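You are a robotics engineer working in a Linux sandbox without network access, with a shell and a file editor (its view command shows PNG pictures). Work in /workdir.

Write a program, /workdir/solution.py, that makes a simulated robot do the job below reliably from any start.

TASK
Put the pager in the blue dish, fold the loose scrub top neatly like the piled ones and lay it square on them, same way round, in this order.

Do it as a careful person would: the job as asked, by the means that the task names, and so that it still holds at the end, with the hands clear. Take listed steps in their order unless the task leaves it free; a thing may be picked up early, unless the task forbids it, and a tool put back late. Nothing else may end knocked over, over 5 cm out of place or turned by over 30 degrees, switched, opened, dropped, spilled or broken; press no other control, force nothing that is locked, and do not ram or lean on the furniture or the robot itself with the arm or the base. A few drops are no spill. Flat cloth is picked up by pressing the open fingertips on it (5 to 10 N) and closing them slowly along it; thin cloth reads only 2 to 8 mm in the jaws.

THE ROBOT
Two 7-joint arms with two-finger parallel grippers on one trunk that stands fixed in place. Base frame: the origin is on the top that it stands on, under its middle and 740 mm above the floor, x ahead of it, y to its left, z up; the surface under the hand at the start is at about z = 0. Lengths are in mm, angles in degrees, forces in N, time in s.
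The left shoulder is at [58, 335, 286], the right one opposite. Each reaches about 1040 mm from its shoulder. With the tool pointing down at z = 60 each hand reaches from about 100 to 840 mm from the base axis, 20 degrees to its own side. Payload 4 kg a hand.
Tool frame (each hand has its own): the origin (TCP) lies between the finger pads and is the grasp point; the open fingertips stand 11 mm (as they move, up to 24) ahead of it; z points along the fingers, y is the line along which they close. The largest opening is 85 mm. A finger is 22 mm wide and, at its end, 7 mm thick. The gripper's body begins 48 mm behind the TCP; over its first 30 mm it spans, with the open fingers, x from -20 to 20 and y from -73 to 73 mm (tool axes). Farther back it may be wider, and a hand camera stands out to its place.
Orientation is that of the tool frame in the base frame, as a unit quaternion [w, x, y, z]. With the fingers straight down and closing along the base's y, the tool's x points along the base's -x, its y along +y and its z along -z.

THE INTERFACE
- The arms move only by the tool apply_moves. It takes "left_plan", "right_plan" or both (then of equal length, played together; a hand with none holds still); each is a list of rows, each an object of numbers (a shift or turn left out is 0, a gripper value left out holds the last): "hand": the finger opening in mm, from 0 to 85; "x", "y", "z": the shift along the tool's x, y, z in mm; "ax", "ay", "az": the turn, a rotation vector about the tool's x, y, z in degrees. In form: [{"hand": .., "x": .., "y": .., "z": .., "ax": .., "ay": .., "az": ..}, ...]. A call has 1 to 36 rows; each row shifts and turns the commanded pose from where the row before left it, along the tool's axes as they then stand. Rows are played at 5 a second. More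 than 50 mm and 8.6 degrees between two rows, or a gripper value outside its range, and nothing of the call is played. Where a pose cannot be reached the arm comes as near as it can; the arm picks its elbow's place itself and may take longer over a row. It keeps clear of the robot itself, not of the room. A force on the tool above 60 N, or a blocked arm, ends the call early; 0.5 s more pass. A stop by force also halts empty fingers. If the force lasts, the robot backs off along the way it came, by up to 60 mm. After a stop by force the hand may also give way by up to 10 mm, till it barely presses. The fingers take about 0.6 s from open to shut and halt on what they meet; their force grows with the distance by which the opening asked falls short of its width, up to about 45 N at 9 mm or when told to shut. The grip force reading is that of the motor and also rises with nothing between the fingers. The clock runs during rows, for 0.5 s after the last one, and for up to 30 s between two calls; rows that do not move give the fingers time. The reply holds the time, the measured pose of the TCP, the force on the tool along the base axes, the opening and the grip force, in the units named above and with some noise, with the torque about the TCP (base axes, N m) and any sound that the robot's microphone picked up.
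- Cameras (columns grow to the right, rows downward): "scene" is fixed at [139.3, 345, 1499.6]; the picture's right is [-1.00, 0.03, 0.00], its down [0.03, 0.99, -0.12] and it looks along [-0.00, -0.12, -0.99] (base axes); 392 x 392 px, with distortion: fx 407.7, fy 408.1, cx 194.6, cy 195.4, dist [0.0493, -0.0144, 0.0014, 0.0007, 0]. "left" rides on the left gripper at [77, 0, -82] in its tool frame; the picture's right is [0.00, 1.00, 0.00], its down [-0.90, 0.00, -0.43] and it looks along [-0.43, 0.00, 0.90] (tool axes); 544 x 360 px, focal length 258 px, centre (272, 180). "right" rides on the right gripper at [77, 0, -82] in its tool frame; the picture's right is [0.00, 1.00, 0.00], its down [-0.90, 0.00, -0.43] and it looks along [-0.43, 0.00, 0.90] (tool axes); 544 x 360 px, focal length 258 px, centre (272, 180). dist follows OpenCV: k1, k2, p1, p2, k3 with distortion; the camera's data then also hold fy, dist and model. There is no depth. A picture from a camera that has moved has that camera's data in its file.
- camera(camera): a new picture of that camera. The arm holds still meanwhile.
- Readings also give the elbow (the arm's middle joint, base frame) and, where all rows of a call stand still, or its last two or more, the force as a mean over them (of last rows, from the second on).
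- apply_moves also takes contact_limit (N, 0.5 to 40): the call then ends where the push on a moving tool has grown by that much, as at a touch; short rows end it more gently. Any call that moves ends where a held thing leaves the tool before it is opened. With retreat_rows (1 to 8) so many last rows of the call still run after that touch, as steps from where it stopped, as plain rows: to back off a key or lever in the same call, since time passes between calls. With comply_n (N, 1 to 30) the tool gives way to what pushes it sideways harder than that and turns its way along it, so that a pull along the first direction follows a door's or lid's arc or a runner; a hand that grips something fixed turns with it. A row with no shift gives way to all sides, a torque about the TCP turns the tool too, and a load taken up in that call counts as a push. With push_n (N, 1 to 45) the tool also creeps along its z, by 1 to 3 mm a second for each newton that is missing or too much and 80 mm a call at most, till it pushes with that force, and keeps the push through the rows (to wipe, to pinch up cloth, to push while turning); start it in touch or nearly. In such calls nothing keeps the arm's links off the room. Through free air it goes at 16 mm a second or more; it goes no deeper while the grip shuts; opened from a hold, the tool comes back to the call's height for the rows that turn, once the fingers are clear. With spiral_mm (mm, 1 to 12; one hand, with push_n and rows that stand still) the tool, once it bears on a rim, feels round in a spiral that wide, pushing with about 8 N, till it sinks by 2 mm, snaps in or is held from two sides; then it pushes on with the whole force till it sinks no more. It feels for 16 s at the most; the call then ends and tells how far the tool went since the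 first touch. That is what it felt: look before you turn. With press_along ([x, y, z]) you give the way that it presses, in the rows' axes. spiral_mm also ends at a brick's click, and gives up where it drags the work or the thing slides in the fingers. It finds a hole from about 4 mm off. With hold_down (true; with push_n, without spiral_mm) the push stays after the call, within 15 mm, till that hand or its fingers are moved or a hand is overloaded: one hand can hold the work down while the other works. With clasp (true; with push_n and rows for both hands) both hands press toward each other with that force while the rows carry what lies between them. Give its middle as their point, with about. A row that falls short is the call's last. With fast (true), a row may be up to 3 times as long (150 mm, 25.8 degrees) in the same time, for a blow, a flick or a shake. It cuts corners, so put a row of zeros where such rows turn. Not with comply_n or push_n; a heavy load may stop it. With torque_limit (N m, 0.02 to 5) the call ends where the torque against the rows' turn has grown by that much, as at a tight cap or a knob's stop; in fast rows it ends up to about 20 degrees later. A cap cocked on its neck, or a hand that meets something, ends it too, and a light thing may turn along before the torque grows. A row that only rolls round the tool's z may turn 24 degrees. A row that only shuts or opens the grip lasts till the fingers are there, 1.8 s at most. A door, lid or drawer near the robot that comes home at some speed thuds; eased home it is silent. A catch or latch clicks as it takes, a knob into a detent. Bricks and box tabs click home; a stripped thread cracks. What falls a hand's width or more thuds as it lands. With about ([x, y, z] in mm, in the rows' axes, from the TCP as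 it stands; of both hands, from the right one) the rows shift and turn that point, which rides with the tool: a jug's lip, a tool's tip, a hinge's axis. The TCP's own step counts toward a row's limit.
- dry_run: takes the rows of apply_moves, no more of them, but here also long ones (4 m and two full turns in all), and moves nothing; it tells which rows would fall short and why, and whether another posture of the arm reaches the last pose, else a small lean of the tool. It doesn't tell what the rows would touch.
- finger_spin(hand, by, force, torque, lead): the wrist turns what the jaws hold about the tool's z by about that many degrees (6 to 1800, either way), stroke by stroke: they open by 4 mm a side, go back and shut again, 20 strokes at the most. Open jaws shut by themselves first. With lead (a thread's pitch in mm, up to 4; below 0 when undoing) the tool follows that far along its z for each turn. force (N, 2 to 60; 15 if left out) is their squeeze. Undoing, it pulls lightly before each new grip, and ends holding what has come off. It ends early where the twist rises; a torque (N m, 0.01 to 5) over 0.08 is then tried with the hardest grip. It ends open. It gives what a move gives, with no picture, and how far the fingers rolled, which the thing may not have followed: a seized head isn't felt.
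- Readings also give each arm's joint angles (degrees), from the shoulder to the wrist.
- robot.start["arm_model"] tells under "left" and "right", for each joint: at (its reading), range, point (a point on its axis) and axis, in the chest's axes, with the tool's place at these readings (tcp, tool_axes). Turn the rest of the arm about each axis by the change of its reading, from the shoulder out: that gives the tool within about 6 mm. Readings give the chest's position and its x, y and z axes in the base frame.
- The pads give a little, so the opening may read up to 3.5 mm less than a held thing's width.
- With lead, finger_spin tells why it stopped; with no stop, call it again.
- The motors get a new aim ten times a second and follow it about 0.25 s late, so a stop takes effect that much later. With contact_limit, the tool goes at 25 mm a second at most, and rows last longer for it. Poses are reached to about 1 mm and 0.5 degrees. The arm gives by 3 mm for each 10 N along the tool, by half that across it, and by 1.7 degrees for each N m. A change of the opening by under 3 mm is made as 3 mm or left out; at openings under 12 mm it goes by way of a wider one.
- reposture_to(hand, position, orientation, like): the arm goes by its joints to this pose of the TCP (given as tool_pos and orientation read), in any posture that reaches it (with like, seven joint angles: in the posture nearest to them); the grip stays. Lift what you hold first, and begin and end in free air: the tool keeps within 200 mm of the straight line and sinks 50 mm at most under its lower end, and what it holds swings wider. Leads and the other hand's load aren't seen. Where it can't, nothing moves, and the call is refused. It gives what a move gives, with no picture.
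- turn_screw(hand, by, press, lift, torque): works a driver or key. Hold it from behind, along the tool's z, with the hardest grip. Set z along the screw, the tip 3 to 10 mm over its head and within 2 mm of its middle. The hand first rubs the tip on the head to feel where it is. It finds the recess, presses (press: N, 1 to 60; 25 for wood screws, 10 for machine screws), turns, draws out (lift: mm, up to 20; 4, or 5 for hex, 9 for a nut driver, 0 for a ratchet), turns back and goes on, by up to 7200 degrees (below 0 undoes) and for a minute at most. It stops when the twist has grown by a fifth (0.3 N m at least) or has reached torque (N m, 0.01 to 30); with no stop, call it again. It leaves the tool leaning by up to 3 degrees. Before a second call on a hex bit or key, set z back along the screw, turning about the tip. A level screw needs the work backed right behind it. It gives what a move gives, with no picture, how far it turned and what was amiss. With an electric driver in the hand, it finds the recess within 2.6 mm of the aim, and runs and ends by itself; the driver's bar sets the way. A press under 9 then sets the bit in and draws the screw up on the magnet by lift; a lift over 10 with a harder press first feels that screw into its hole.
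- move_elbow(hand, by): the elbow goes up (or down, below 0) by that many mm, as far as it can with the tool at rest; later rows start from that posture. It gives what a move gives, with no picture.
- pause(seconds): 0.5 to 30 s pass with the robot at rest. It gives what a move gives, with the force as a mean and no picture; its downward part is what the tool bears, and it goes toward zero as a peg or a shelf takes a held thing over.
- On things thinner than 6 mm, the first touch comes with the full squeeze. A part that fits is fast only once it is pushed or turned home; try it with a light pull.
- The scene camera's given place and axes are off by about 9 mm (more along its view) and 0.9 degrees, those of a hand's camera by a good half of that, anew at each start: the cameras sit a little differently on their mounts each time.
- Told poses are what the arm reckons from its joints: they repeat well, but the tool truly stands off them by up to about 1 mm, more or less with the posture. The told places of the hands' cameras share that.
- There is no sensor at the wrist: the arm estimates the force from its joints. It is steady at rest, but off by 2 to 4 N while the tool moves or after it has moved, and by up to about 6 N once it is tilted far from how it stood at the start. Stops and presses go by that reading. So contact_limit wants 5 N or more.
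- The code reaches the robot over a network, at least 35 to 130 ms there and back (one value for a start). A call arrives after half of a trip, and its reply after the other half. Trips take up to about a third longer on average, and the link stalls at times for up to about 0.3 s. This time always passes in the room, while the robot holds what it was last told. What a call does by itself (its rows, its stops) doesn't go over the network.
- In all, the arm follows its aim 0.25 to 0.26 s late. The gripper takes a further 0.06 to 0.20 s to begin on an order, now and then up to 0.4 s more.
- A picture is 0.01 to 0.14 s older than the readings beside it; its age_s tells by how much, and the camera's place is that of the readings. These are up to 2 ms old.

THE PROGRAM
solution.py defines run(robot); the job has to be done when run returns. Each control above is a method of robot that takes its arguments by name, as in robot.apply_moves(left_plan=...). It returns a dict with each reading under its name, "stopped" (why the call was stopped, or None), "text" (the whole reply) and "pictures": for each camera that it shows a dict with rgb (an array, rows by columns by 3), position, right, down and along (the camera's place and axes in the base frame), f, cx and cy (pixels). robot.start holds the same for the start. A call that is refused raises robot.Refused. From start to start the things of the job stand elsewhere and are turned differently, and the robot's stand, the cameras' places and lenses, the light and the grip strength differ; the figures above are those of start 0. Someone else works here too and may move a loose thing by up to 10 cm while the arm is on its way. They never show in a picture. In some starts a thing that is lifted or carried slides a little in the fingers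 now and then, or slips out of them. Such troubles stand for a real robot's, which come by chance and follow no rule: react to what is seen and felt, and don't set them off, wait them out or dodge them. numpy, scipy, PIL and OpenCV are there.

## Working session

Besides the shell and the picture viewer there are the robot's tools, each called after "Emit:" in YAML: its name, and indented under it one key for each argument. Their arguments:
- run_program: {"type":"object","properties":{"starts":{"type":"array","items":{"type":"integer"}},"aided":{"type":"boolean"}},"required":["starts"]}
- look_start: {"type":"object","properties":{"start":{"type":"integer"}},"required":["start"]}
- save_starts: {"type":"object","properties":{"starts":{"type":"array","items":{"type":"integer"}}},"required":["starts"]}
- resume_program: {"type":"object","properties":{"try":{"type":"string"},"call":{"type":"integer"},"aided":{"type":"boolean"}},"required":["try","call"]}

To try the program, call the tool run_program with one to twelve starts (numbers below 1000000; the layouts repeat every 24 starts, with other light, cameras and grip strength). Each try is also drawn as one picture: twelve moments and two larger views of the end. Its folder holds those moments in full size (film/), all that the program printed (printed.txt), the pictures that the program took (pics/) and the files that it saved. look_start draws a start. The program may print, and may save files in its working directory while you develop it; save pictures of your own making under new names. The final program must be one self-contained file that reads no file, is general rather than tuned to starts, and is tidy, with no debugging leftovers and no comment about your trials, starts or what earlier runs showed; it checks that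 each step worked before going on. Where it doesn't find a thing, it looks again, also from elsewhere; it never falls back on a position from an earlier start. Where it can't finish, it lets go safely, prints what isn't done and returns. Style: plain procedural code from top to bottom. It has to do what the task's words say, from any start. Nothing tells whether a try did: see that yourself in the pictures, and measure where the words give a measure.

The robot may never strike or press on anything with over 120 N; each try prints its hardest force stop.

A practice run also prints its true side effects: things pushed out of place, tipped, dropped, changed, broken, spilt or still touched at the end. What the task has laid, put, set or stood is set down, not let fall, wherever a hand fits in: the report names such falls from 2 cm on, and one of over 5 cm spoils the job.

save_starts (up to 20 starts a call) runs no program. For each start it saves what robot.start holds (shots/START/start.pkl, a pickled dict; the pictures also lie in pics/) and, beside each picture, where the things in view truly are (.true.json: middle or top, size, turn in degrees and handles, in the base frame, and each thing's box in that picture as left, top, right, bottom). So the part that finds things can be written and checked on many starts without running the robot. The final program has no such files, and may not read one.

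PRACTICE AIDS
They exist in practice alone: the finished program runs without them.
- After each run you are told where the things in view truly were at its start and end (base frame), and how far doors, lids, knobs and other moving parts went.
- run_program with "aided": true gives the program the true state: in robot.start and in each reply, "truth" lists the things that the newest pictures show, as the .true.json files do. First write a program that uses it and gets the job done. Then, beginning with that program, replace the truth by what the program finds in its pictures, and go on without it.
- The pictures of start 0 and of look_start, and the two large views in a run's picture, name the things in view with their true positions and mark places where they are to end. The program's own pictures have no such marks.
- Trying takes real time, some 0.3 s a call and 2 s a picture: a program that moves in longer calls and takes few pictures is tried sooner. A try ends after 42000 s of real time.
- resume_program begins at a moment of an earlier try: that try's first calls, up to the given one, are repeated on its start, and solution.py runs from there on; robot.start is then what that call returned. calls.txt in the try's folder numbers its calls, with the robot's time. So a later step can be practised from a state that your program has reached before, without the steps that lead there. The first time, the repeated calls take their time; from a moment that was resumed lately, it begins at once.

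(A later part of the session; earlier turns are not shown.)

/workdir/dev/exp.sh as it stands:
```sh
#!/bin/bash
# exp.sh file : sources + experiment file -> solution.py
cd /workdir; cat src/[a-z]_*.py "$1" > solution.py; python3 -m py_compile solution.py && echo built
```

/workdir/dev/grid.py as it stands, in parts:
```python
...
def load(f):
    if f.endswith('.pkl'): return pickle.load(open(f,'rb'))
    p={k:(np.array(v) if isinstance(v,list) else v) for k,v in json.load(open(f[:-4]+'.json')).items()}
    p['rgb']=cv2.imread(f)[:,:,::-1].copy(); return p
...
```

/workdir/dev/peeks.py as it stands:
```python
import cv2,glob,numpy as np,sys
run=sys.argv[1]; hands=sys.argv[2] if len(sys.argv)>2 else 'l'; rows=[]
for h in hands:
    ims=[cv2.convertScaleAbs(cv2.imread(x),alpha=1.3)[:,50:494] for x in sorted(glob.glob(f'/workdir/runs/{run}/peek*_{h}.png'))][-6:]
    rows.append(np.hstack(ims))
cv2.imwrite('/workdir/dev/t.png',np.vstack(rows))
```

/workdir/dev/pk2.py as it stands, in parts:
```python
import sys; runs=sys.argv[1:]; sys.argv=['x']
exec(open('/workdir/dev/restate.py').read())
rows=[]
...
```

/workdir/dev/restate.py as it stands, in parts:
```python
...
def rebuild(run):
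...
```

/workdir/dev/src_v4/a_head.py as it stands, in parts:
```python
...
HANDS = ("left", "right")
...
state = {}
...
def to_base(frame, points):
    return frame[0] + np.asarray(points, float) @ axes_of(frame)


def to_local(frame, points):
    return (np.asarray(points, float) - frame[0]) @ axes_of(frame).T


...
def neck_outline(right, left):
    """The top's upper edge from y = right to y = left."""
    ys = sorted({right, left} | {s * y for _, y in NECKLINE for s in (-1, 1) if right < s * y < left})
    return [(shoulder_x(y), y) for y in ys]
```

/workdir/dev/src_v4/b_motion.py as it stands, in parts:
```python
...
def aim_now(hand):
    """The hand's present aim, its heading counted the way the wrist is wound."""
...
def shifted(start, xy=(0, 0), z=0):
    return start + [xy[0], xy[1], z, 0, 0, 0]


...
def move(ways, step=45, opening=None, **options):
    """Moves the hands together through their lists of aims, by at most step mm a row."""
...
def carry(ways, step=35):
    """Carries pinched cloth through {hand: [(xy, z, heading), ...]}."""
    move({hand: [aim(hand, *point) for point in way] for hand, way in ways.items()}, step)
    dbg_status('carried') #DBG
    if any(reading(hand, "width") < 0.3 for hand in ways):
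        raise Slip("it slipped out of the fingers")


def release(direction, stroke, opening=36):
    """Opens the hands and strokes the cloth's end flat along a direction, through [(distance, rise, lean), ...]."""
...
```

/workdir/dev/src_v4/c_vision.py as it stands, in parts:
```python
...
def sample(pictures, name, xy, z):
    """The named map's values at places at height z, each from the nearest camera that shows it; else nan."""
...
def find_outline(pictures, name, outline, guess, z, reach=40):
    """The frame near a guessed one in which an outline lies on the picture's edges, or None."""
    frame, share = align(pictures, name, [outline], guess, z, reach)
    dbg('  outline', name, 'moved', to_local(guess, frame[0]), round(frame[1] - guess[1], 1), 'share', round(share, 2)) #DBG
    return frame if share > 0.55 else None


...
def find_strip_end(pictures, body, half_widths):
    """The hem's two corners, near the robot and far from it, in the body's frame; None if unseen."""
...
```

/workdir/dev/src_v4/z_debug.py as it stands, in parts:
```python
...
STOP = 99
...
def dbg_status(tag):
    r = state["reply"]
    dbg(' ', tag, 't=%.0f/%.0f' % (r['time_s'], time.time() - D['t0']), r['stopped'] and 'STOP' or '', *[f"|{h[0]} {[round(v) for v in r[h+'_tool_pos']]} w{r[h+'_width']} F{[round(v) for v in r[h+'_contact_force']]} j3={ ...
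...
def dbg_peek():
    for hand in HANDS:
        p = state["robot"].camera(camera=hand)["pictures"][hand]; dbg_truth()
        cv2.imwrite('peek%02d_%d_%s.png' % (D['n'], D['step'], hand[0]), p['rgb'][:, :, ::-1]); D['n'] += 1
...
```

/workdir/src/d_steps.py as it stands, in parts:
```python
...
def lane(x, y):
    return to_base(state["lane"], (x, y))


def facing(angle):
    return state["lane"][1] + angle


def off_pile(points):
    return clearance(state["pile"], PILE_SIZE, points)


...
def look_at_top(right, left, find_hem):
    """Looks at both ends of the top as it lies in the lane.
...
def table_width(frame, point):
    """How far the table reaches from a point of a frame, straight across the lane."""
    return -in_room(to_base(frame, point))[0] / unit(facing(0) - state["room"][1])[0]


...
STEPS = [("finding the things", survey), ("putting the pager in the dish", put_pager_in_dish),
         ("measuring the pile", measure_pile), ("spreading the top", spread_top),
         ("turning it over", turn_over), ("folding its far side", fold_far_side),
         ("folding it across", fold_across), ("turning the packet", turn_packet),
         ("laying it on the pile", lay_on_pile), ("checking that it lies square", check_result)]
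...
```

```bash
cd /workdir; cat runs/076_start313/log.txt; python3 dev/peeks.py 076_start313 lr; cp dev/t.png dev/u.png; python3 dev/hmap.py 076_start313; ls runs/076_start313 runs/076_start313/film
```

```text
== 8 laying it on the pile calls 0 t=202/1604
   untwist left [325.  64. 440. -54.   4.  -5.] (-15.2 18.5 -84.2 76.5 19.9 95.1 -11.1)
   -> (23.3 5.2 -23.4 77.3 1.3 92.1 7.3)
   TRUE H- (424 9 14) H+ (346 171 11) T+ (403 60 5) T- (459 36 14) neck (461 189 2) top 67
   CORNERS ((162 -135 8) (169 158 13) (-175 166 9) (-181 -127 36)) neck (184 19) H ((47 -103) (80 73)) 0.33
  mount right [ 3.  -1.   0.1  0.7]
  mount right [3.1 1.8 5.7 0.4]
  mount left [ 2.2 -3.4  2.   0.2]
  packet L 390 W 295 296 [[   5.5  151.5]
 [  -0.5 -144.5]]
  mount left [ 2.5 -3.8  2.4 -0.1]
packet ([463.2 181.7] 36.31) length 370.6 near [[   2.5  149.5]
 [   1.5 -148.5]]
inside 51.15
  pinch t=227/1716  |l [302, 196, 29] w10.0 F[3, 0, 7] j3=-10 |r [428, 25, 34] w8.9 F[-1, 3, 9] j3=49
   TRUE H- (418 6 7) H+ (322 153 27) T+ (398 57 4) T- (430 15 26) neck (377 133 12) top 67
   CORNERS ((64 -137 10) (68 154 13) (-175 166 9) (-181 -127 36)) neck (83 24) H ((40 -102) (50 73)) 0.24
  carried t=231/1795  |l [191, 115, 422] w9.7 F[1, -1, 1] j3=-9 |r [317, -57, 419] w8.1 F[-2, 2, 0] j3=74
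  carried t=233/1834  |l [368, -45, 454] w9.7 F[0, 0, -1] j3=-6 |r [441, -246, 454] w8.1 F[-1, 1, -1] j3=74
  carried t=237/1903  |l [523, -214, 262] w9.7 F[2, -3, 1] j3=-8 |r [537, -429, 261] w8.1 F[1, 0, -2] j3=70
  carried t=240/1954  |l [315, -228, 106] w9.7 F[1, -1, 2] j3=-7 |r [329, -441, 107] w8.1 F[0, 0, -1] j3=68
== 9 checking that it lies square calls 20 t=245/2013
   untwist right [ 379. -331.  440.   93.   -0.    6.] (105.6 -1.4 113.1 81.9 -4.5 99.1 100.3)
   -> (81.7 -3.1 85.6 82.6 -2.8 98.2 96.9)
   untwist right [ 379. -331.  440.   93.   -0.    6.] (81.7 -3.1 85.6 82.6 -2.8 98.2 96.9)
   -> (78.2 -1.5 84.2 82.7 -4.3 98.3 98.8)
   TRUE H- (347 -446 65) H+ (293 -275 62) T+ (348 -387 75) T- (300 -459 65) neck (210 -332 61) top 119
   CORNERS ((-172 133 88) (-167 -167 73) (175 -120 64) (144 148 73)) neck (168 -8) H ((38 113) (82 -60)) 0.3
lettering [14.3 -8.6] 8.426 overhang [ 1.2 25.9]
   untwist right [ 453. -316.  320.   93.    0.    0.] (53.9 22.8 75.6 92 -22.3 83.2 116.9)
   -> (-3.2 12.3 -6.4 90.2 1.5 77.8 90.1)
076_start313 91 height pct 5/50/95/99 [ 7.5 22.5 60.  69. ] std 15.5
runs/076_start313:
calls.txt
film
film.png
log.txt
look00_8_r.pkl
look01_8_r.pkl
look02_8_l.pkl
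look03_8_l.pkl
look04_8_r.pkl
look07_9_r.pkl
look08_91_r.pkl
look09_91_r.pkl
peek05_8_l.png
peek06_8_r.png
pics
printed.txt
solution.py
state8.pk
state9.pk

runs/076_start313/film:
00_0s.png
01_19s.png
02_34s.png
03_56s.png
04_77s.png
05_98s.png
06_115s.png
07_138s.png
08_163s.png
09_201s.png
10_227s.png
11_269s.png
```

View /workdir/dev/t.png

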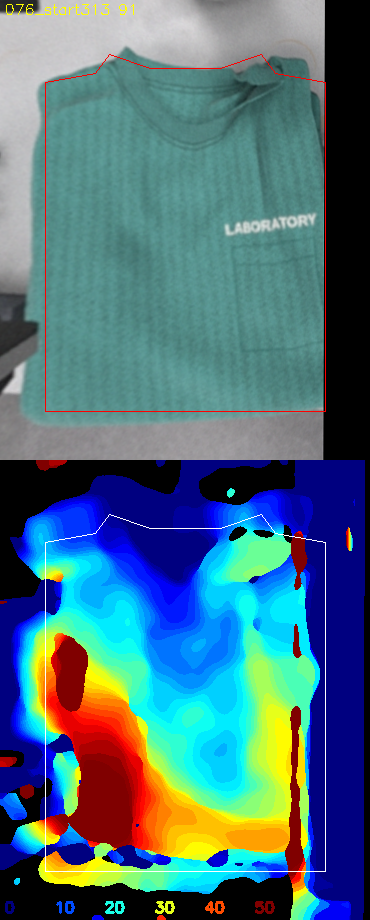

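View /workdir/dev/u.png

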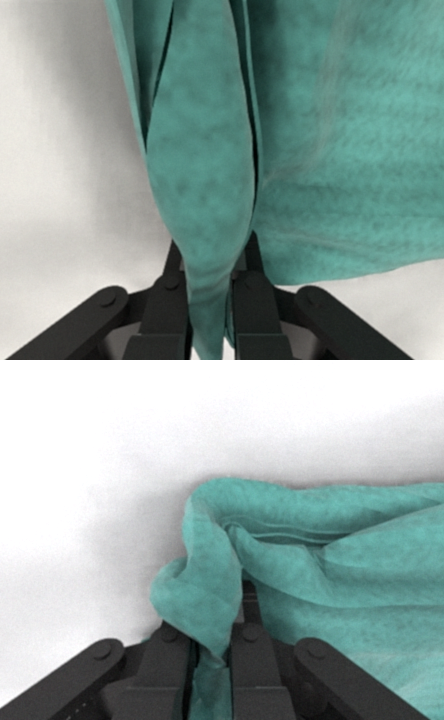

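```bash
cd /workdir; cat > dev/stages.py <<'EOF'
"""stages.py RUN.. : flat views (spread, turned over, strip) of final-build runs"""
import sys; runs=sys.argv[1:]; sys.argv=['x']
exec(open('/workdir/dev/restate.py').read())
cols=[]
for run in runs:
    P=rebuild(run); os.chdir('/tmp')
    pairs=[(a[2],b[2]) for a,b in zip(P,P[1:]) if a[1]=='left' and b[1]=='right' and abs(a[3][0][2]-280)<12 and abs(b[3][0][2]-280)<12]
    def flat(pics,frame,z=4):
        X,Y=np.meshgrid(np.arange(60,-720,-2.),np.arange(260,-380,-2.),indexing='ij'); cells=to_base(frame,np.stack([X,Y],-1))
        for p in pics:
            for c in range(3): p['c%d'%c]=np.where(np.isnan(p['cloth']),np.nan,p['rgb'][...,c]*150./np.median(p['rgb'][...,1][p['cloth']>.5])).astype('f4')
        im=np.nan_to_num(np.stack([sample(pics,'c%d'%c,cells,z) for c in (2,1,0)],-1)).clip(0,255).astype('u1')
        im[360]=(0,0,255); return im
    body=(lane(135,666),facing(90))
    ims=[flat(pairs[-3],(lane(241,665),facing(90))),flat(pairs[-2],body),flat(pairs[-1],body)]
    neck=find_outline([pairs[-2][0]],"cloth",neck_outline(-250,60),body,4)
    b=(neck[0],facing(90)); print(run,'lane',state['lane'],'ends',find_strip_end([pairs[-2][1]],b,(125,255)),'pile gap',round(float(min(off_pile(lane(x,0)) for x in range(0,400,40)))))
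    cv2.putText(ims[0],run,(4,14),0,.5,(0,0,255),1); cols.append(np.vstack(ims))
cv2.imwrite('/workdir/dev/t.png',np.hstack(cols))
EOF
python3 dev/stages.py 075_start313 075_start310 075_start311 075_start312 070_start305 070_start306 | grep -v outline
```

```text
075_start313 lane (array([ 170., -117.]), 1.0) ends None pile gap 70
075_start310 lane (array([ 167., -108.]), 1.0) ends None pile gap 53
075_start311 lane (array([ 170., -105.]), 1.0) ends None pile gap 55
075_start312 lane (array([ 167., -105.]), 0.0) ends None pile gap 48
070_start305 lane (array([173., -99.]), 2.0) ends None pile gap 51Traceback (most recent call last):
  File "/workdir/dev/stages.py", line 17, in <module>
    b=(neck[0],facing(90)); print(run,'lane',state['lane'],'ends',find_strip_end([pairs[-2][1]],b,(125,255)),'pile gap',round(float(min(off_pile(lane(x,0)) for x in range(0,400,40)))))
       ~~~~^^^
TypeError: 'NoneType' object is not subscriptable
```

View /workdir/dev/t.png

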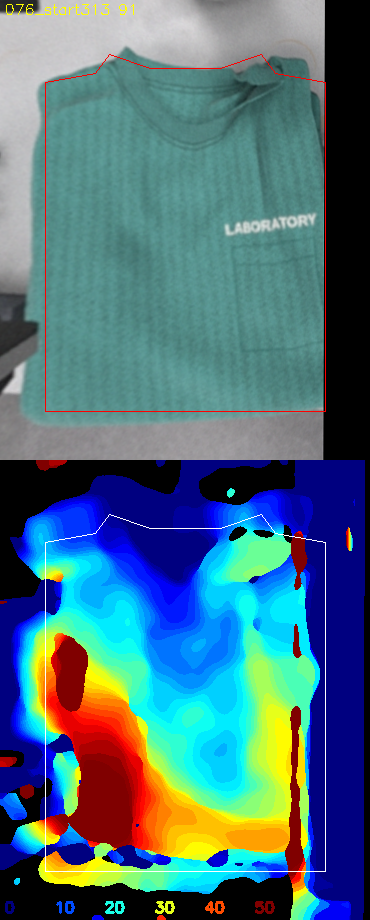

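```bash
cd /workdir; sed -i 's/abs(b\[3\]\[0\]\[2\]-280)<12\]/abs(b[3][0][2]-280)<12 and norm(a[3][0]-b[3][0])>420]/' dev/stages.py; python3 dev/stages.py 075_start313 075_start310 075_start311 075_start312 070_start305 070_start306 | grep -v outline
```

```text
075_start313 lane (array([ 170., -117.]), 1.0) ends [array([-656.5,  131.5]), array([-660., -269.])] pile gap 70
075_start310 lane (array([ 167., -108.]), 1.0) ends [array([-668. ,  150.5]), array([-673.5, -232.5])] pile gap 53
075_start311 lane (array([ 170., -105.]), 1.0) ends [array([-662.5,  139.5]), array([-667.5, -245.5])] pile gap 55
075_start312 lane (array([ 167., -105.]), 0.0) ends [array([-658.5,  152.5]), array([-669.5, -233.5])] pile gap 48
070_start305 lane (array([173., -99.]), 2.0) ends [array([-664. ,  142.5]), array([-673.5, -232.5])] pile gap 51
070_start306 lane (array([ 170., -123.]), 0.0) ends [array([-663.5,  142.5]), array([-665.5, -243.5])] pile gap 53
```

View /workdir/dev/t.png

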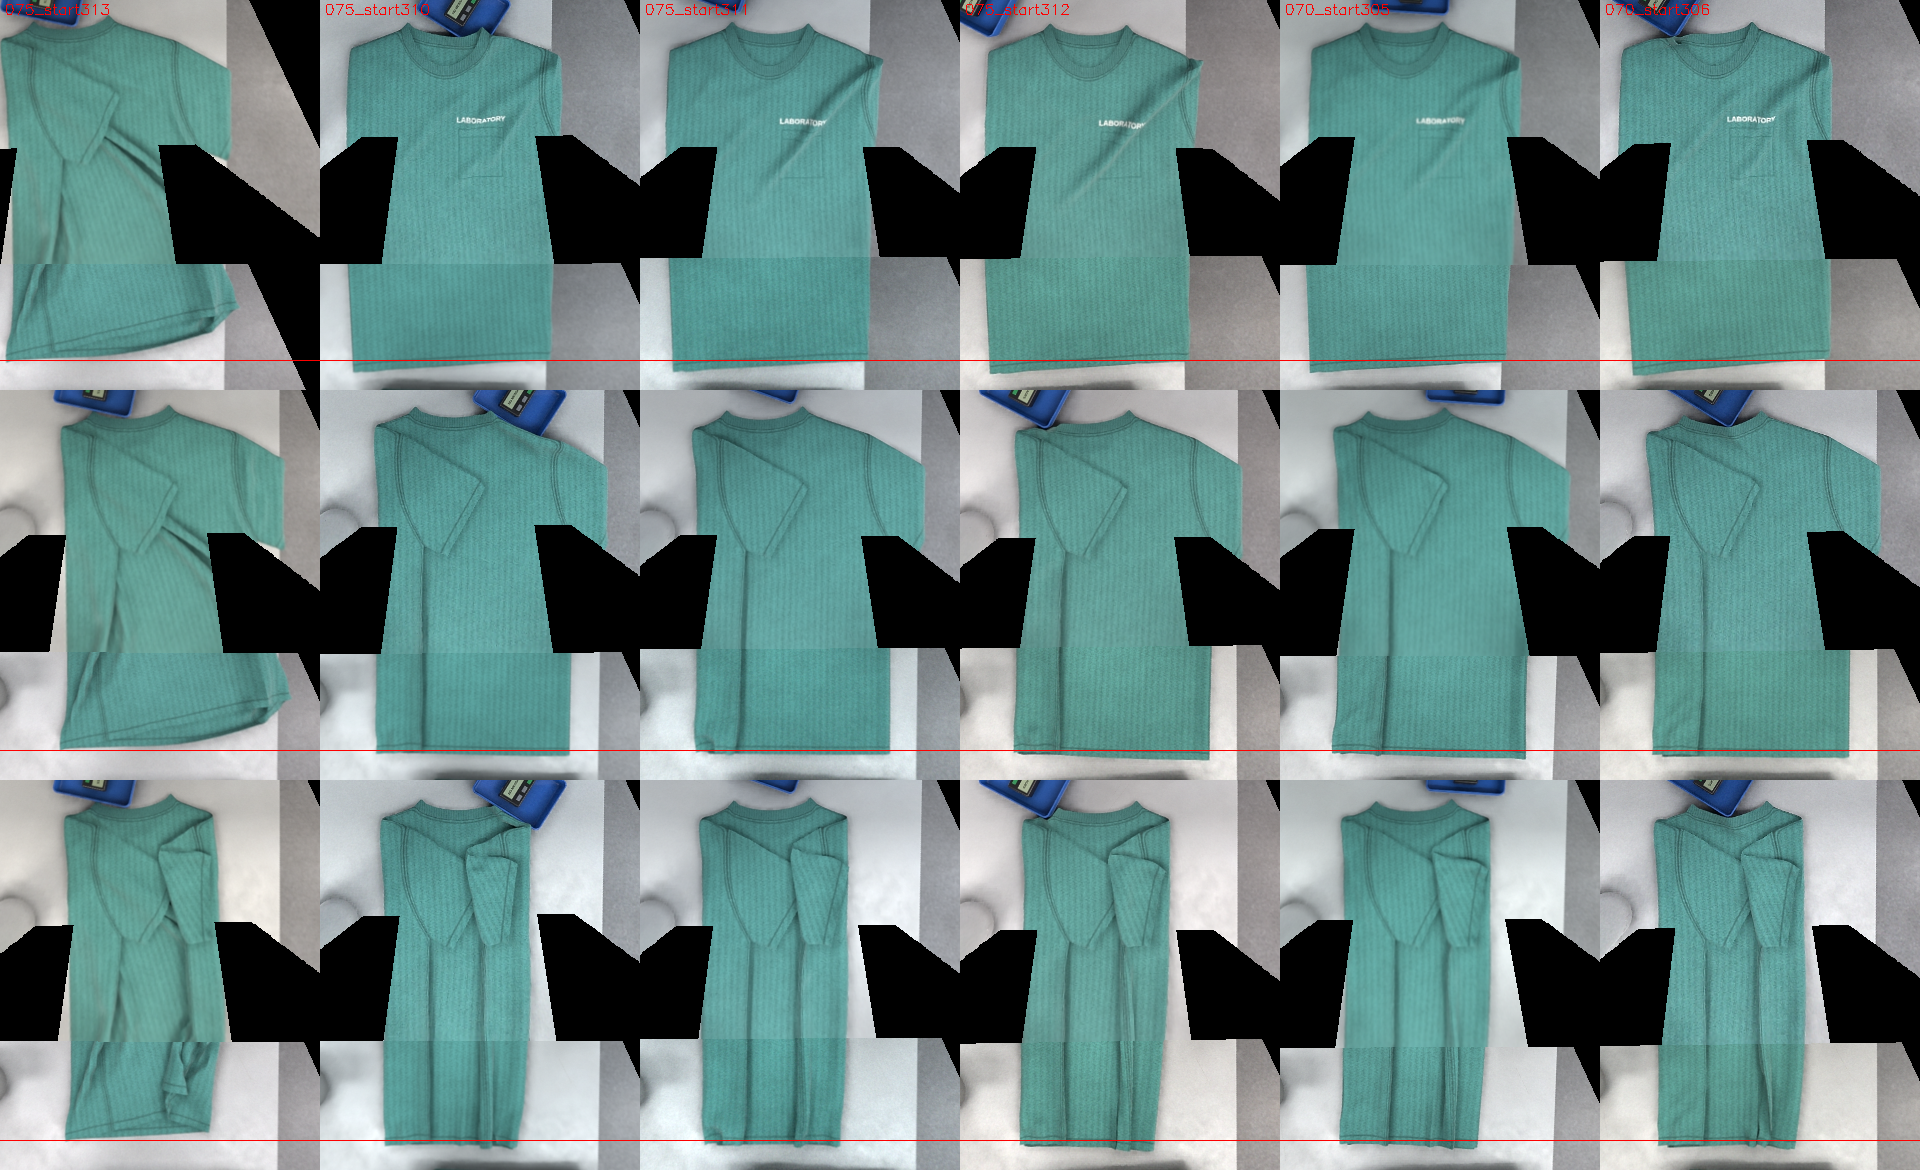

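```bash
cd /workdir; python3 - <<'EOF'
import cv2,numpy as np
d='/workdir/runs/075_start313/'
a=np.hstack([cv2.imread(d+'pics/'+n+'.png') for n in ('045_right','057_left','058_right')])
b=np.hstack([cv2.resize(cv2.imread(d+'film/'+n+'.png'),(544,544)) for n in ('04_77s','05_98s','06_115s')])
cv2.imwrite('/workdir/dev/t.png',np.vstack([a,b]))
EOF
sed -n 25,56p runs/075_start313/calls.txt | tr '\n' ';'; echo; sed -n 25,56p runs/075_start312/calls.txt | tr '\n' ';'
```

```text
25 42.6 s camera;26 44.6 s apply_moves;27 48.8 s apply_moves;28 50.2 s apply_moves;29 56.3 s apply_moves;30 56.3 s camera;31 58.2 s apply_moves;32 66.5 s apply_moves;33 69.3 s apply_moves;34 71.6 s apply_moves;35 71.7 s camera;36 73.5 s apply_moves;37 76.9 s apply_moves;38 85.4 s apply_moves;39 88.4 s apply_moves;40 90.3 s apply_moves;41 91.5 s apply_moves;42 93.3 s apply_moves;43 95.8 s apply_moves;44 95.8 s camera;45 96.0 s camera;46 98.4 s apply_moves;47 107.2 s apply_moves;48 115.0 s apply_moves;49 117.9 s apply_moves;50 119.1 s apply_moves;51 120.5 s apply_moves;52 121.4 s apply_moves;53 124.0 s apply_moves;54 124.0 s camera;55 124.1 s camera;56 127.0 s apply_moves;
25 41.9 s camera;26 43.9 s apply_moves;27 48.1 s apply_moves;28 49.4 s apply_moves;29 55.5 s apply_moves;30 55.5 s camera;31 57.3 s apply_moves;32 60.6 s apply_moves;33 63.6 s apply_moves;34 65.7 s apply_moves;35 65.8 s camera;36 67.6 s apply_moves;37 70.1 s apply_moves;38 78.0 s apply_moves;39 81.0 s apply_moves;40 82.1 s apply_moves;41 83.3 s apply_moves;42 85.0 s apply_moves;43 87.6 s apply_moves;44 87.6 s camera;45 87.7 s camera;46 90.3 s apply_moves;47 97.9 s apply_moves;48 105.8 s apply_moves;49 108.0 s apply_moves;50 110.0 s apply_moves;51 111.3 s apply_moves;52 112.2 s apply_moves;53 114.0 s apply_moves;54 114.1 s camera;55 114.2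 s camera;56 117.0 s apply_moves;
```

View /workdir/dev/t.png

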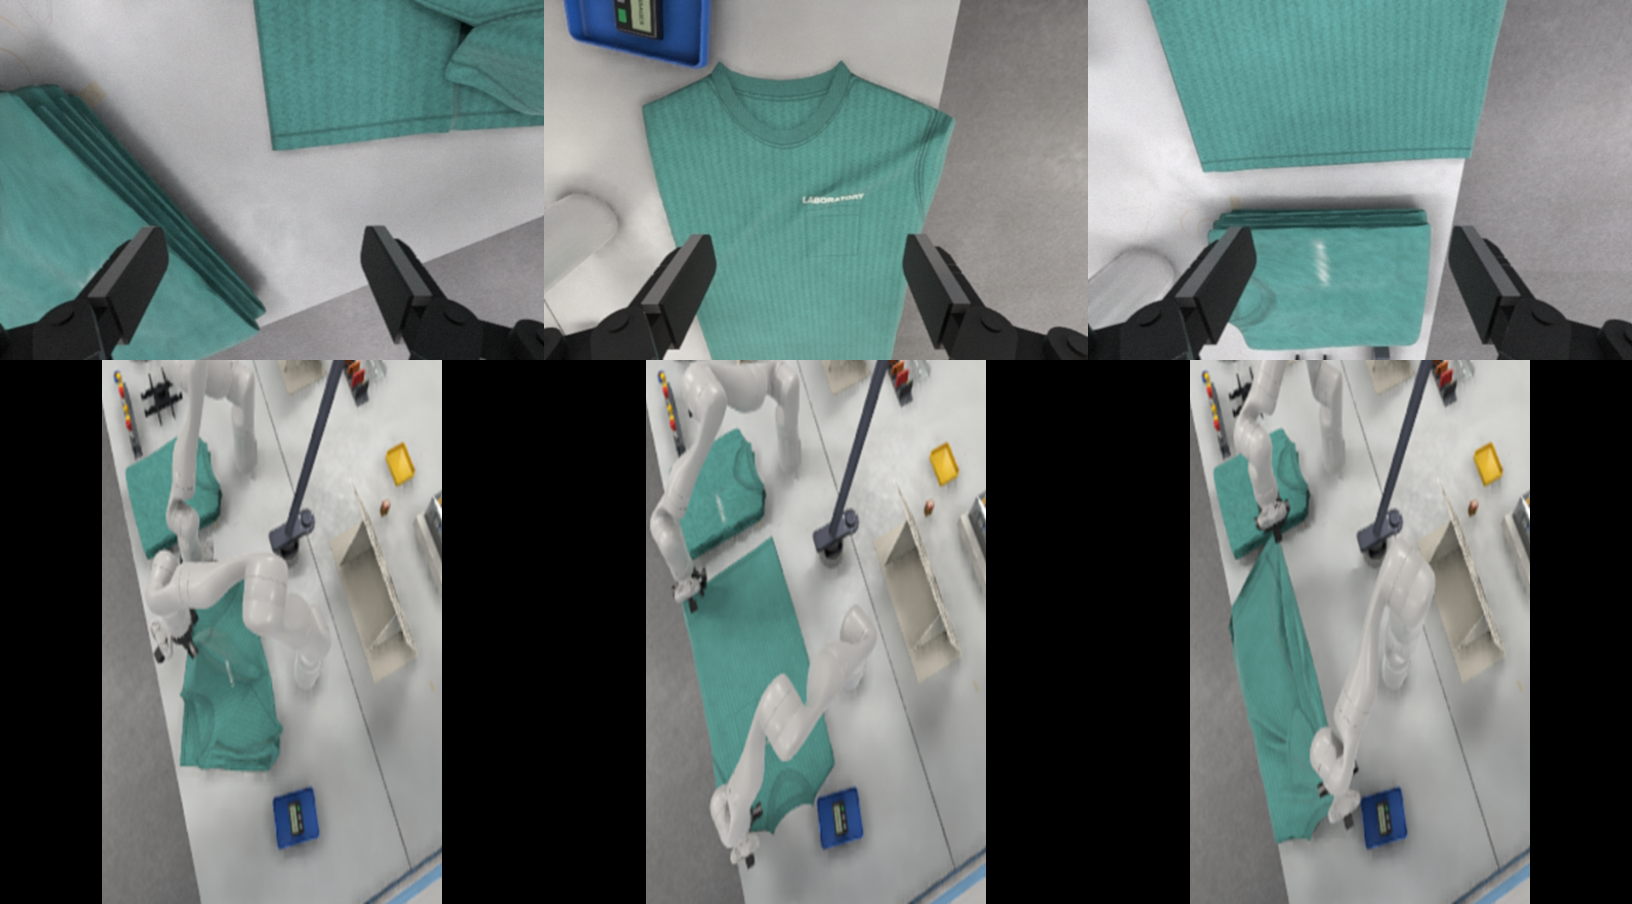

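```bash
cd /workdir; for f in runs/0[2-6]*/log.txt; do awk -v f=$f '/^== 4/{p=1} /^== 5/{p=0} p&&/pinch|carried/{match($0,/w[0-9.]+/); a=substr($0,RSTART,RLENGTH); r=$0; sub(/.*\|r /,"",r); s=s" "$1" L:"a" R:"r} END{if(s)print f,s}' $f; done | sed 's/runs\///; s/\/log.txt//; s/j3=[-0-9]*//g' | cut -c1-170
cat > dev/x_313.py <<'EOF'
RESUME = ('075_start313', 4)
def x_step():
    dbg_status('resumed'); dbg_peek()
    move({h: [shifted(aim_now(h), z=60)] for h in HANDS}); dbg_status('lifted'); dbg_peek()
STEPS[4] = ("x", x_step); STOP = 4
EOF
python3 - <<'EOF'
import pickle
s=pickle.load(open('/workdir/runs/075_start313/state8.pk','rb')); print(s['lane'])
import numpy as np
a=np.radians(s['lane'][1]); o=s['lane'][0]; R=np.array([[np.cos(a),np.sin(a)],[-np.sin(a),np.cos(a)]])
s['body']=(o+np.array([225,665])@R, s['lane'][1]+90)
pickle.dump(s,open('/workdir/runs/075_start313/state4.pk','wb'))
EOF
dev/exp.sh dev/x_313.py
```

```text
022_start25  pinch L:w7.1 R:[564, -100, 27] w2.7 F[2, 0, 6] carried L:w4.1 R:[165, -98, 34] w2.7 F[0, 1, 0]
022_start70  pinch L:w6.3 R:[564, -109, 26] w5.6 F[-2, 1, 8] carried L:w5.9 R:[164, -107, 34] w5.2 F[2, 0, 1]
023_start28  pinch L:w4.8 R:[555, -71, 26] w5.3 F[-2, -1, 8] carried L:w4.8 R:[168, -72, 34] w5.3 F[0, -2, 3]
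026_start29  pinch L:w5.9 R:[560, -104, 27] w6.3 F[0, 0, 7] carried L:w3.5 R:[165, -102, 33] w3.5 F[1, 0, 2]
026_start72  pinch L:w3.5 R:[563, -81, 27] w2.8 F[-2, 0, 8] carried L:w3.2 R:[165, -84, 35] w2.8 F[1, 0, 1]
028_start49  pinch L:w6.4 R:[568, -94, 27] w6.9 F[1, 0, 7] carried L:w3.7 R:[167, -97, 34] w3.9 F[1, 1, 3]
028_start54  pinch L:w3.6 R:[554, -105, 27] w4.1 F[2, 1, 7] carried L:w3.6 R:[166, -102, 34] w3.6 F[1, 2, 1]
039_start82  pinch L:w2.4 R:[545, -94, 26] w3.2 F[2, 2, 7]  carried L:w2.0 R:[164, -88, 34] w3.2 F[2, 1, 2] 
039_start92  pinch L:w3.6 R:[562, -81, 27] w3.1 F[-1, -1, 7]  carried L:w3.6 R:[169, -83, 33] w2.8 F[1, -1, 3] 
046_start64  pinch L:w3.6 R:[444, -504, 27] w5.2 F[1, 2, 8]  carried L:w3.1 R:[122, -455, 31] w2.7 F[1, 2, 3] 
046_start82  pinch L:w3.6 R:[562, -74, 27] w3.2 F[2, 2, 7]  carried L:w3.2 R:[166, -83, 34] w2.8 F[3, 2, 0] 
056_start29  pinch L:w5.6 R:[562, -97, 27] w7.3 F[-2, 1, 9]  carried L:w3.5 R:[166, -95, 34] w3.1 F[2, 1, 4] 
056_start51  pinch L:w3.6 R:[449, -515, 26] w6.5 F[0, 1, 8]  carried L:w3.1 R:[128, -475, 33] w3.1 F[1, 2, 0] 
062_start87  pinch L:w5.2 R:[428, -511, 27] w6.1 F[1, 1, 7]  carried L:w3.2 R:[104, -449, 33] w3.2 F[0, 0, 4] 
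062_start88  pinch L:w5.9 R:[437, -498, 26] w4.3 F[-2, 0, 8]  carried L:w3.2 R:[119, -452, 32] w4.0 F[2, -1, 2] 
(array([ 170., -117.]), 1.0)
built
```

Emit:
resume_program:
  try: "075_start313"
  call: 47
  aided: true

```text
start 313: the program ran to its end; ended at 110 s after 5 calls; force stops 0; side effects: st top is still touched; picture: runs/077_start313/film.png
truly, at the start (base frame, mm): pager middle [182.0, -93.0, 10.0], turned 125.0 degrees; dish top [234.0, 628.0, 4.0], turned 78.0 degrees; teal scrub top middle [327.0, 241.0, 7.0], its own corners (two of the hem, then the upper outer ends) [[579.0, 374.0, 2.0], [370.0, -76.0, 2.0], [387.0, -66.0, 5.0], [279.0, 303.0, 9.0]], the middle of its top edge [513.0, 298.0, 6.0], 49% lying open; blue dish middle [234.0, 628.0, 13.0], turned 78.0 degrees; folded teal scrub top middle [379.0, -333.0, 49.0], turned 93.0 degrees; folded teal scrub top middle [369.0, -333.0, 29.0], turned 94.0 degrees; folded teal scrub top middle [364.0, -336.0, 9.0], turned 91.0 degrees
truly, at the end (base frame, mm): pager middle [233.0, 630.0, 14.0], turned -102.0 degrees; dish top [234.0, 628.0, 4.0], turned 78.0 degrees; teal scrub top middle [421.0, 243.0, 7.0], its own corners (two of the hem, then the upper outer ends) [[270.0, -127.0, 2.0], [613.0, -109.0, -5.0], [530.0, 436.0, 3.0], [368.0, 398.0, 1.0]], the middle of its top edge [417.0, 544.0, 2.0], 76% lying open; folded teal scrub top middle [369.0, -333.0, 29.0], turned 94.0 degrees; folded teal scrub top middle [379.0, -333.0, 49.0], turned 93.0 degrees; folded teal scrub top middle [364.0, -336.0, 9.0], turned 91.0 degrees; blue dish middle [234.0, 628.0, 13.0], turned 78.0 degrees
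The pager is in the dish and the folded top lies on the pile.
```

```bash
cd /workdir; cat runs/077_start313/log.txt; python3 dev/peeks.py 077_start313 lr; ls runs/022_start25 runs/023_start28 runs/026_start72 | tr '\n' ' '
```

```text
== 4 x calls 0 t=107/552
  resumed t=107/552  |l [541, 512, 26] w8.1 F[0, 2, 7] j3=-6 |r [560, -82, 27] w6.5 F[0, 2, 8] j3=9
   TRUE H- (270 -129 2) H+ (617 -110 -25) T+ (529 437 2) T- (359 402 1) neck (402 548 2) top 25
  lifted t=110/583  |l [540, 512, 83] w4.3 F[2, 0, 1] j3=-7 |r [560, -83, 82] w2.4 F[-1, 0, -1] j3=10
   TRUE H- (270 -127 2) H+ (613 -109 -5) T+ (530 436 3) T- (368 398 1) neck (417 544 2) top 72
runs/022_start25: calls.txt film.png log.txt look00_0_l.pkl look01_0_r.pkl look02_0_l.pkl look03_0_r.pkl look04_1_l.pkl look05_1_l.pkl look06_1_l.pkl look07_1_l.pkl look08_2_r.pkl look09_3_l.pkl look10_3_r.pkl look11_4_l.pkl look12_4_r.pkl look13_5_l.pkl look14_5_r.pkl look15_6_l.pkl look16_6_r.pkl look17_6_l.pkl look18_6_r.pkl look19_6_l.pkl look20_6_r.pkl look21_8_r.pkl look22_8_l.pkl look23_9_r.pkl printed.txt solution.py state0.pk state1.pk state2.pk state3.pk state4.pk state5.pk state6.pk state7.pk state8.pk state9.pk  runs/023_start28: calls.txt film.png log.txt look00_0_l.pkl look01_0_r.pkl look02_1_l.pkl look03_1_l.pkl look04_1_l.pkl look05_1_l.pkl look06_2_r.pkl look07_3_l.pkl look08_3_r.pkl look09_4_l.pkl look10_4_r.pkl look11_5_l.pkl look12_5_r.pkl look13_6_l.pkl look14_6_r.pkl look17_6_l.pkl look18_6_r.pkl look19_8_r.pkl look20_8_l.pkl look27_9_r.pkl peek15_6_l.png peek16_6_r.png peek21_8_l.png peek22_8_r.png peek23_8_l.png peek24_8_r.png peek25_8_l.png peek26_8_r.png printed.txt solution.py state0.pk state1.pk state2.pk state3.pk state4.pk state5.pk state6.pk state7.pk state8.pk state9.pk  runs/026_start72: calls.txt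 film.png log.txt look00_0_l.pkl look01_0_r.pkl look02_0_l.pkl look03_0_r.pkl look04_1_l.pkl look05_1_l.pkl look06_1_l.pkl look07_1_l.pkl look08_2_r.pkl look09_3_l.pkl look10_3_r.pkl look11_4_l.pkl look12_4_r.pkl look13_5_l.pkl look14_5_r.pkl look15_6_l.pkl look16_6_r.pkl look19_6_l.pkl look20_6_r.pkl look21_6_l.pkl look22_8_r.pkl look23_8_r.pkl look24_8_l.pkl look25_8_l.pkl look26_8_r.pkl look31_9_r.pkl look32_9_r.pkl peek17_6_l.png peek18_6_r.png peek27_8_l.png peek28_8_r.png peek29_8_l.png peek30_8_r.png printed.txt solution.py state0.pk state1.pk state2.pk state3.pk state4.pk state5.pk state6.pk state7.pk state8.pk state9.pk 
```

View /workdir/dev/t.png

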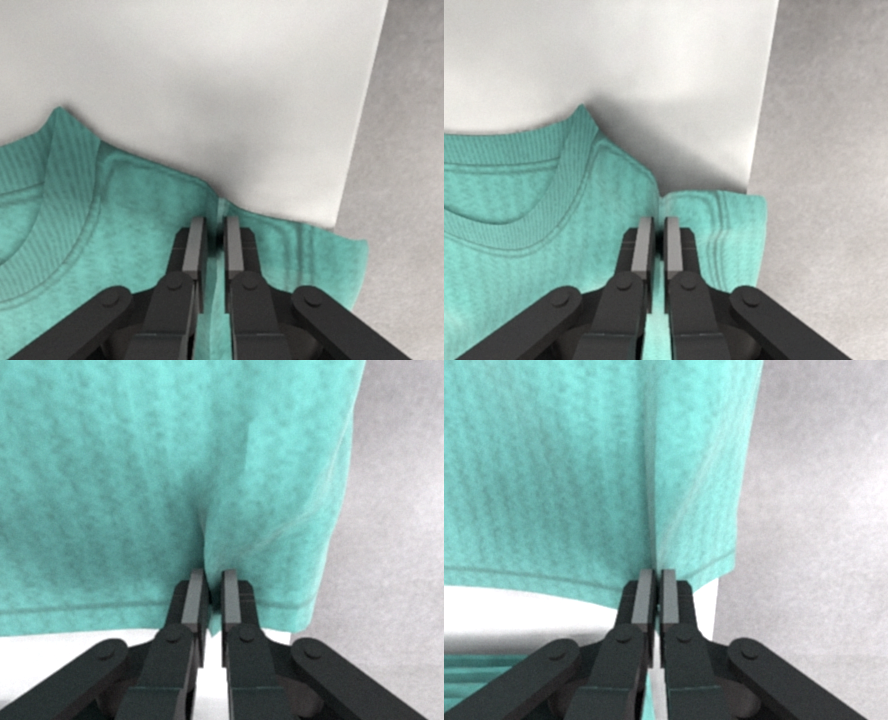

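```bash
cd /workdir; cat > dev/x_313.py <<'EOF'
RESUME = ('075_start313', 4)
def x_step():
    heading = facing(90); x0 = to_local(state["lane"], aim_now("left")[:2])[0]
    past_edge = table_width(state["lane"], (0, 450)) < 460
    hang = [(488, 520), (488, 400)] if past_edge else [(560, 540), (470, 450)]
    for way in ([(x0 - 28, 100), (x0 - 35, 250)], [(338, 540), hang[0]], [hang[1], (288, 300)], [(70, 110), (0, 33)]):
        carry({hand: [(lane(x, y), z, heading) for x, z in way] for hand, y in zip(HANDS, (631, 25))}); dbg_peek()
    release(facing(180), [(20, 0, 0), (22, 15, 0)])
    state["body"] = (lane(135, 666), facing(90))
    look_at_top(-250, 60, lambda shown: find_strip_end(shown, state["body"], (125, 255))); dbg_peek()
STEPS[4] = ("x", x_step); STOP = 4
EOF
dev/exp.sh dev/x_313.py
```

```text
built
```

Emit:
resume_program:
  try: "075_start313"
  call: 47
  aided: true

```text
start 313: the program ran to its end; ended at 128 s after 20 calls; force stops 0; side effects: none; picture: runs/078_start313/film.png
truly, at the start (base frame, mm): pager middle [182.0, -93.0, 10.0], turned 125.0 degrees; dish top [234.0, 628.0, 4.0], turned 78.0 degrees; teal scrub top middle [327.0, 241.0, 7.0], its own corners (two of the hem, then the upper outer ends) [[579.0, 374.0, 2.0], [370.0, -76.0, 2.0], [387.0, -66.0, 5.0], [279.0, 303.0, 9.0]], the middle of its top edge [513.0, 298.0, 6.0], 49% lying open; blue dish middle [234.0, 628.0, 13.0], turned 78.0 degrees; folded teal scrub top middle [379.0, -333.0, 49.0], turned 93.0 degrees; folded teal scrub top middle [369.0, -333.0, 29.0], turned 94.0 degrees; folded teal scrub top middle [364.0, -336.0, 9.0], turned 91.0 degrees
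truly, at the end (base frame, mm): pager middle [233.0, 630.0, 14.0], turned -102.0 degrees; dish top [234.0, 628.0, 4.0], turned 78.0 degrees; teal scrub top middle [370.0, 265.0, 4.0], its own corners (two of the hem, then the upper outer ends) [[553.0, -54.0, 14.0], [255.0, -96.0, 7.0], [365.0, 439.0, 5.0], [624.0, 443.0, -37.0]], the middle of its top edge [288.0, 555.0, 2.0], 77% lying open; blue dish middle [234.0, 628.0, 13.0], turned 78.0 degrees; folded teal scrub top middle [379.0, -333.0, 49.0], turned 93.0 degrees; folded teal scrub top middle [369.0, -333.0, 29.0], turned 94.0 degrees; folded teal scrub top middle [364.0, -336.0, 9.0], turned 91.0 degrees
The pager is in the dish and the folded top lies on the pile.
```

```bash
cd /workdir; cat runs/078_start313/log.txt; python3 dev/peeks.py 078_start313 lr
```

```text
== 4 x calls 0 t=107/110
  carried t=109/150  |l [507, 520, 247] w4.1 F[3, -2, 0] j3=-8 |r [516, -87, 246] w2.4 F[-3, 1, 1] j3=12
   TRUE H- (308 -96 2) H+ (537 -90 143) T+ (502 446 16) T- (400 397 1) neck (460 559 91) top 235
  carried t=114/250  |l [639, 521, 518] w4.1 F[1, -2, 0] j3=-8 |r [648, -85, 518] w2.4 F[-1, 1, -2] j3=13
   TRUE H- (673 -51 106) H+ (663 -83 412) T+ (666 456 288) T- (611 440 -2) neck (640 566 356) top 508
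   TRUE H- (680 -51 106) H+ (663 -83 412) T+ (669 456 288) T- (612 441 -2) neck (638 566 356) top 508
  carried t=117/346  |l [448, 519, 299] w4.1 F[1, -1, 0] j3=-9 |r [458, -88, 299] w2.4 F[0, 0, 0] j3=10
   TRUE H- (646 -47 -63) H+ (493 -89 200) T+ (528 446 82) T- (610 430 -173) neck (485 554 140) top 288
  carried t=120/427  |l [162, 516, 32] w4.1 F[2, 0, 5] j3=-3 |r [170, -92, 34] w2.4 F[1, 0, 1] j3=4
   TRUE H- (553 -54 14) H+ (252 -96 4) T+ (364 440 5) T- (622 443 -38) neck (286 554 2) top 29
   TRUE H- (553 -54 14) H+ (255 -96 7) T+ (365 439 5) T- (624 443 -37) neck (288 555 2) top 29
  mount left [ 4.6 -3.3  1.8  0.2]
  outline cloth moved [1.4 7. ] 3.9 share 1
neck [286.4 552.5] 3.9
```

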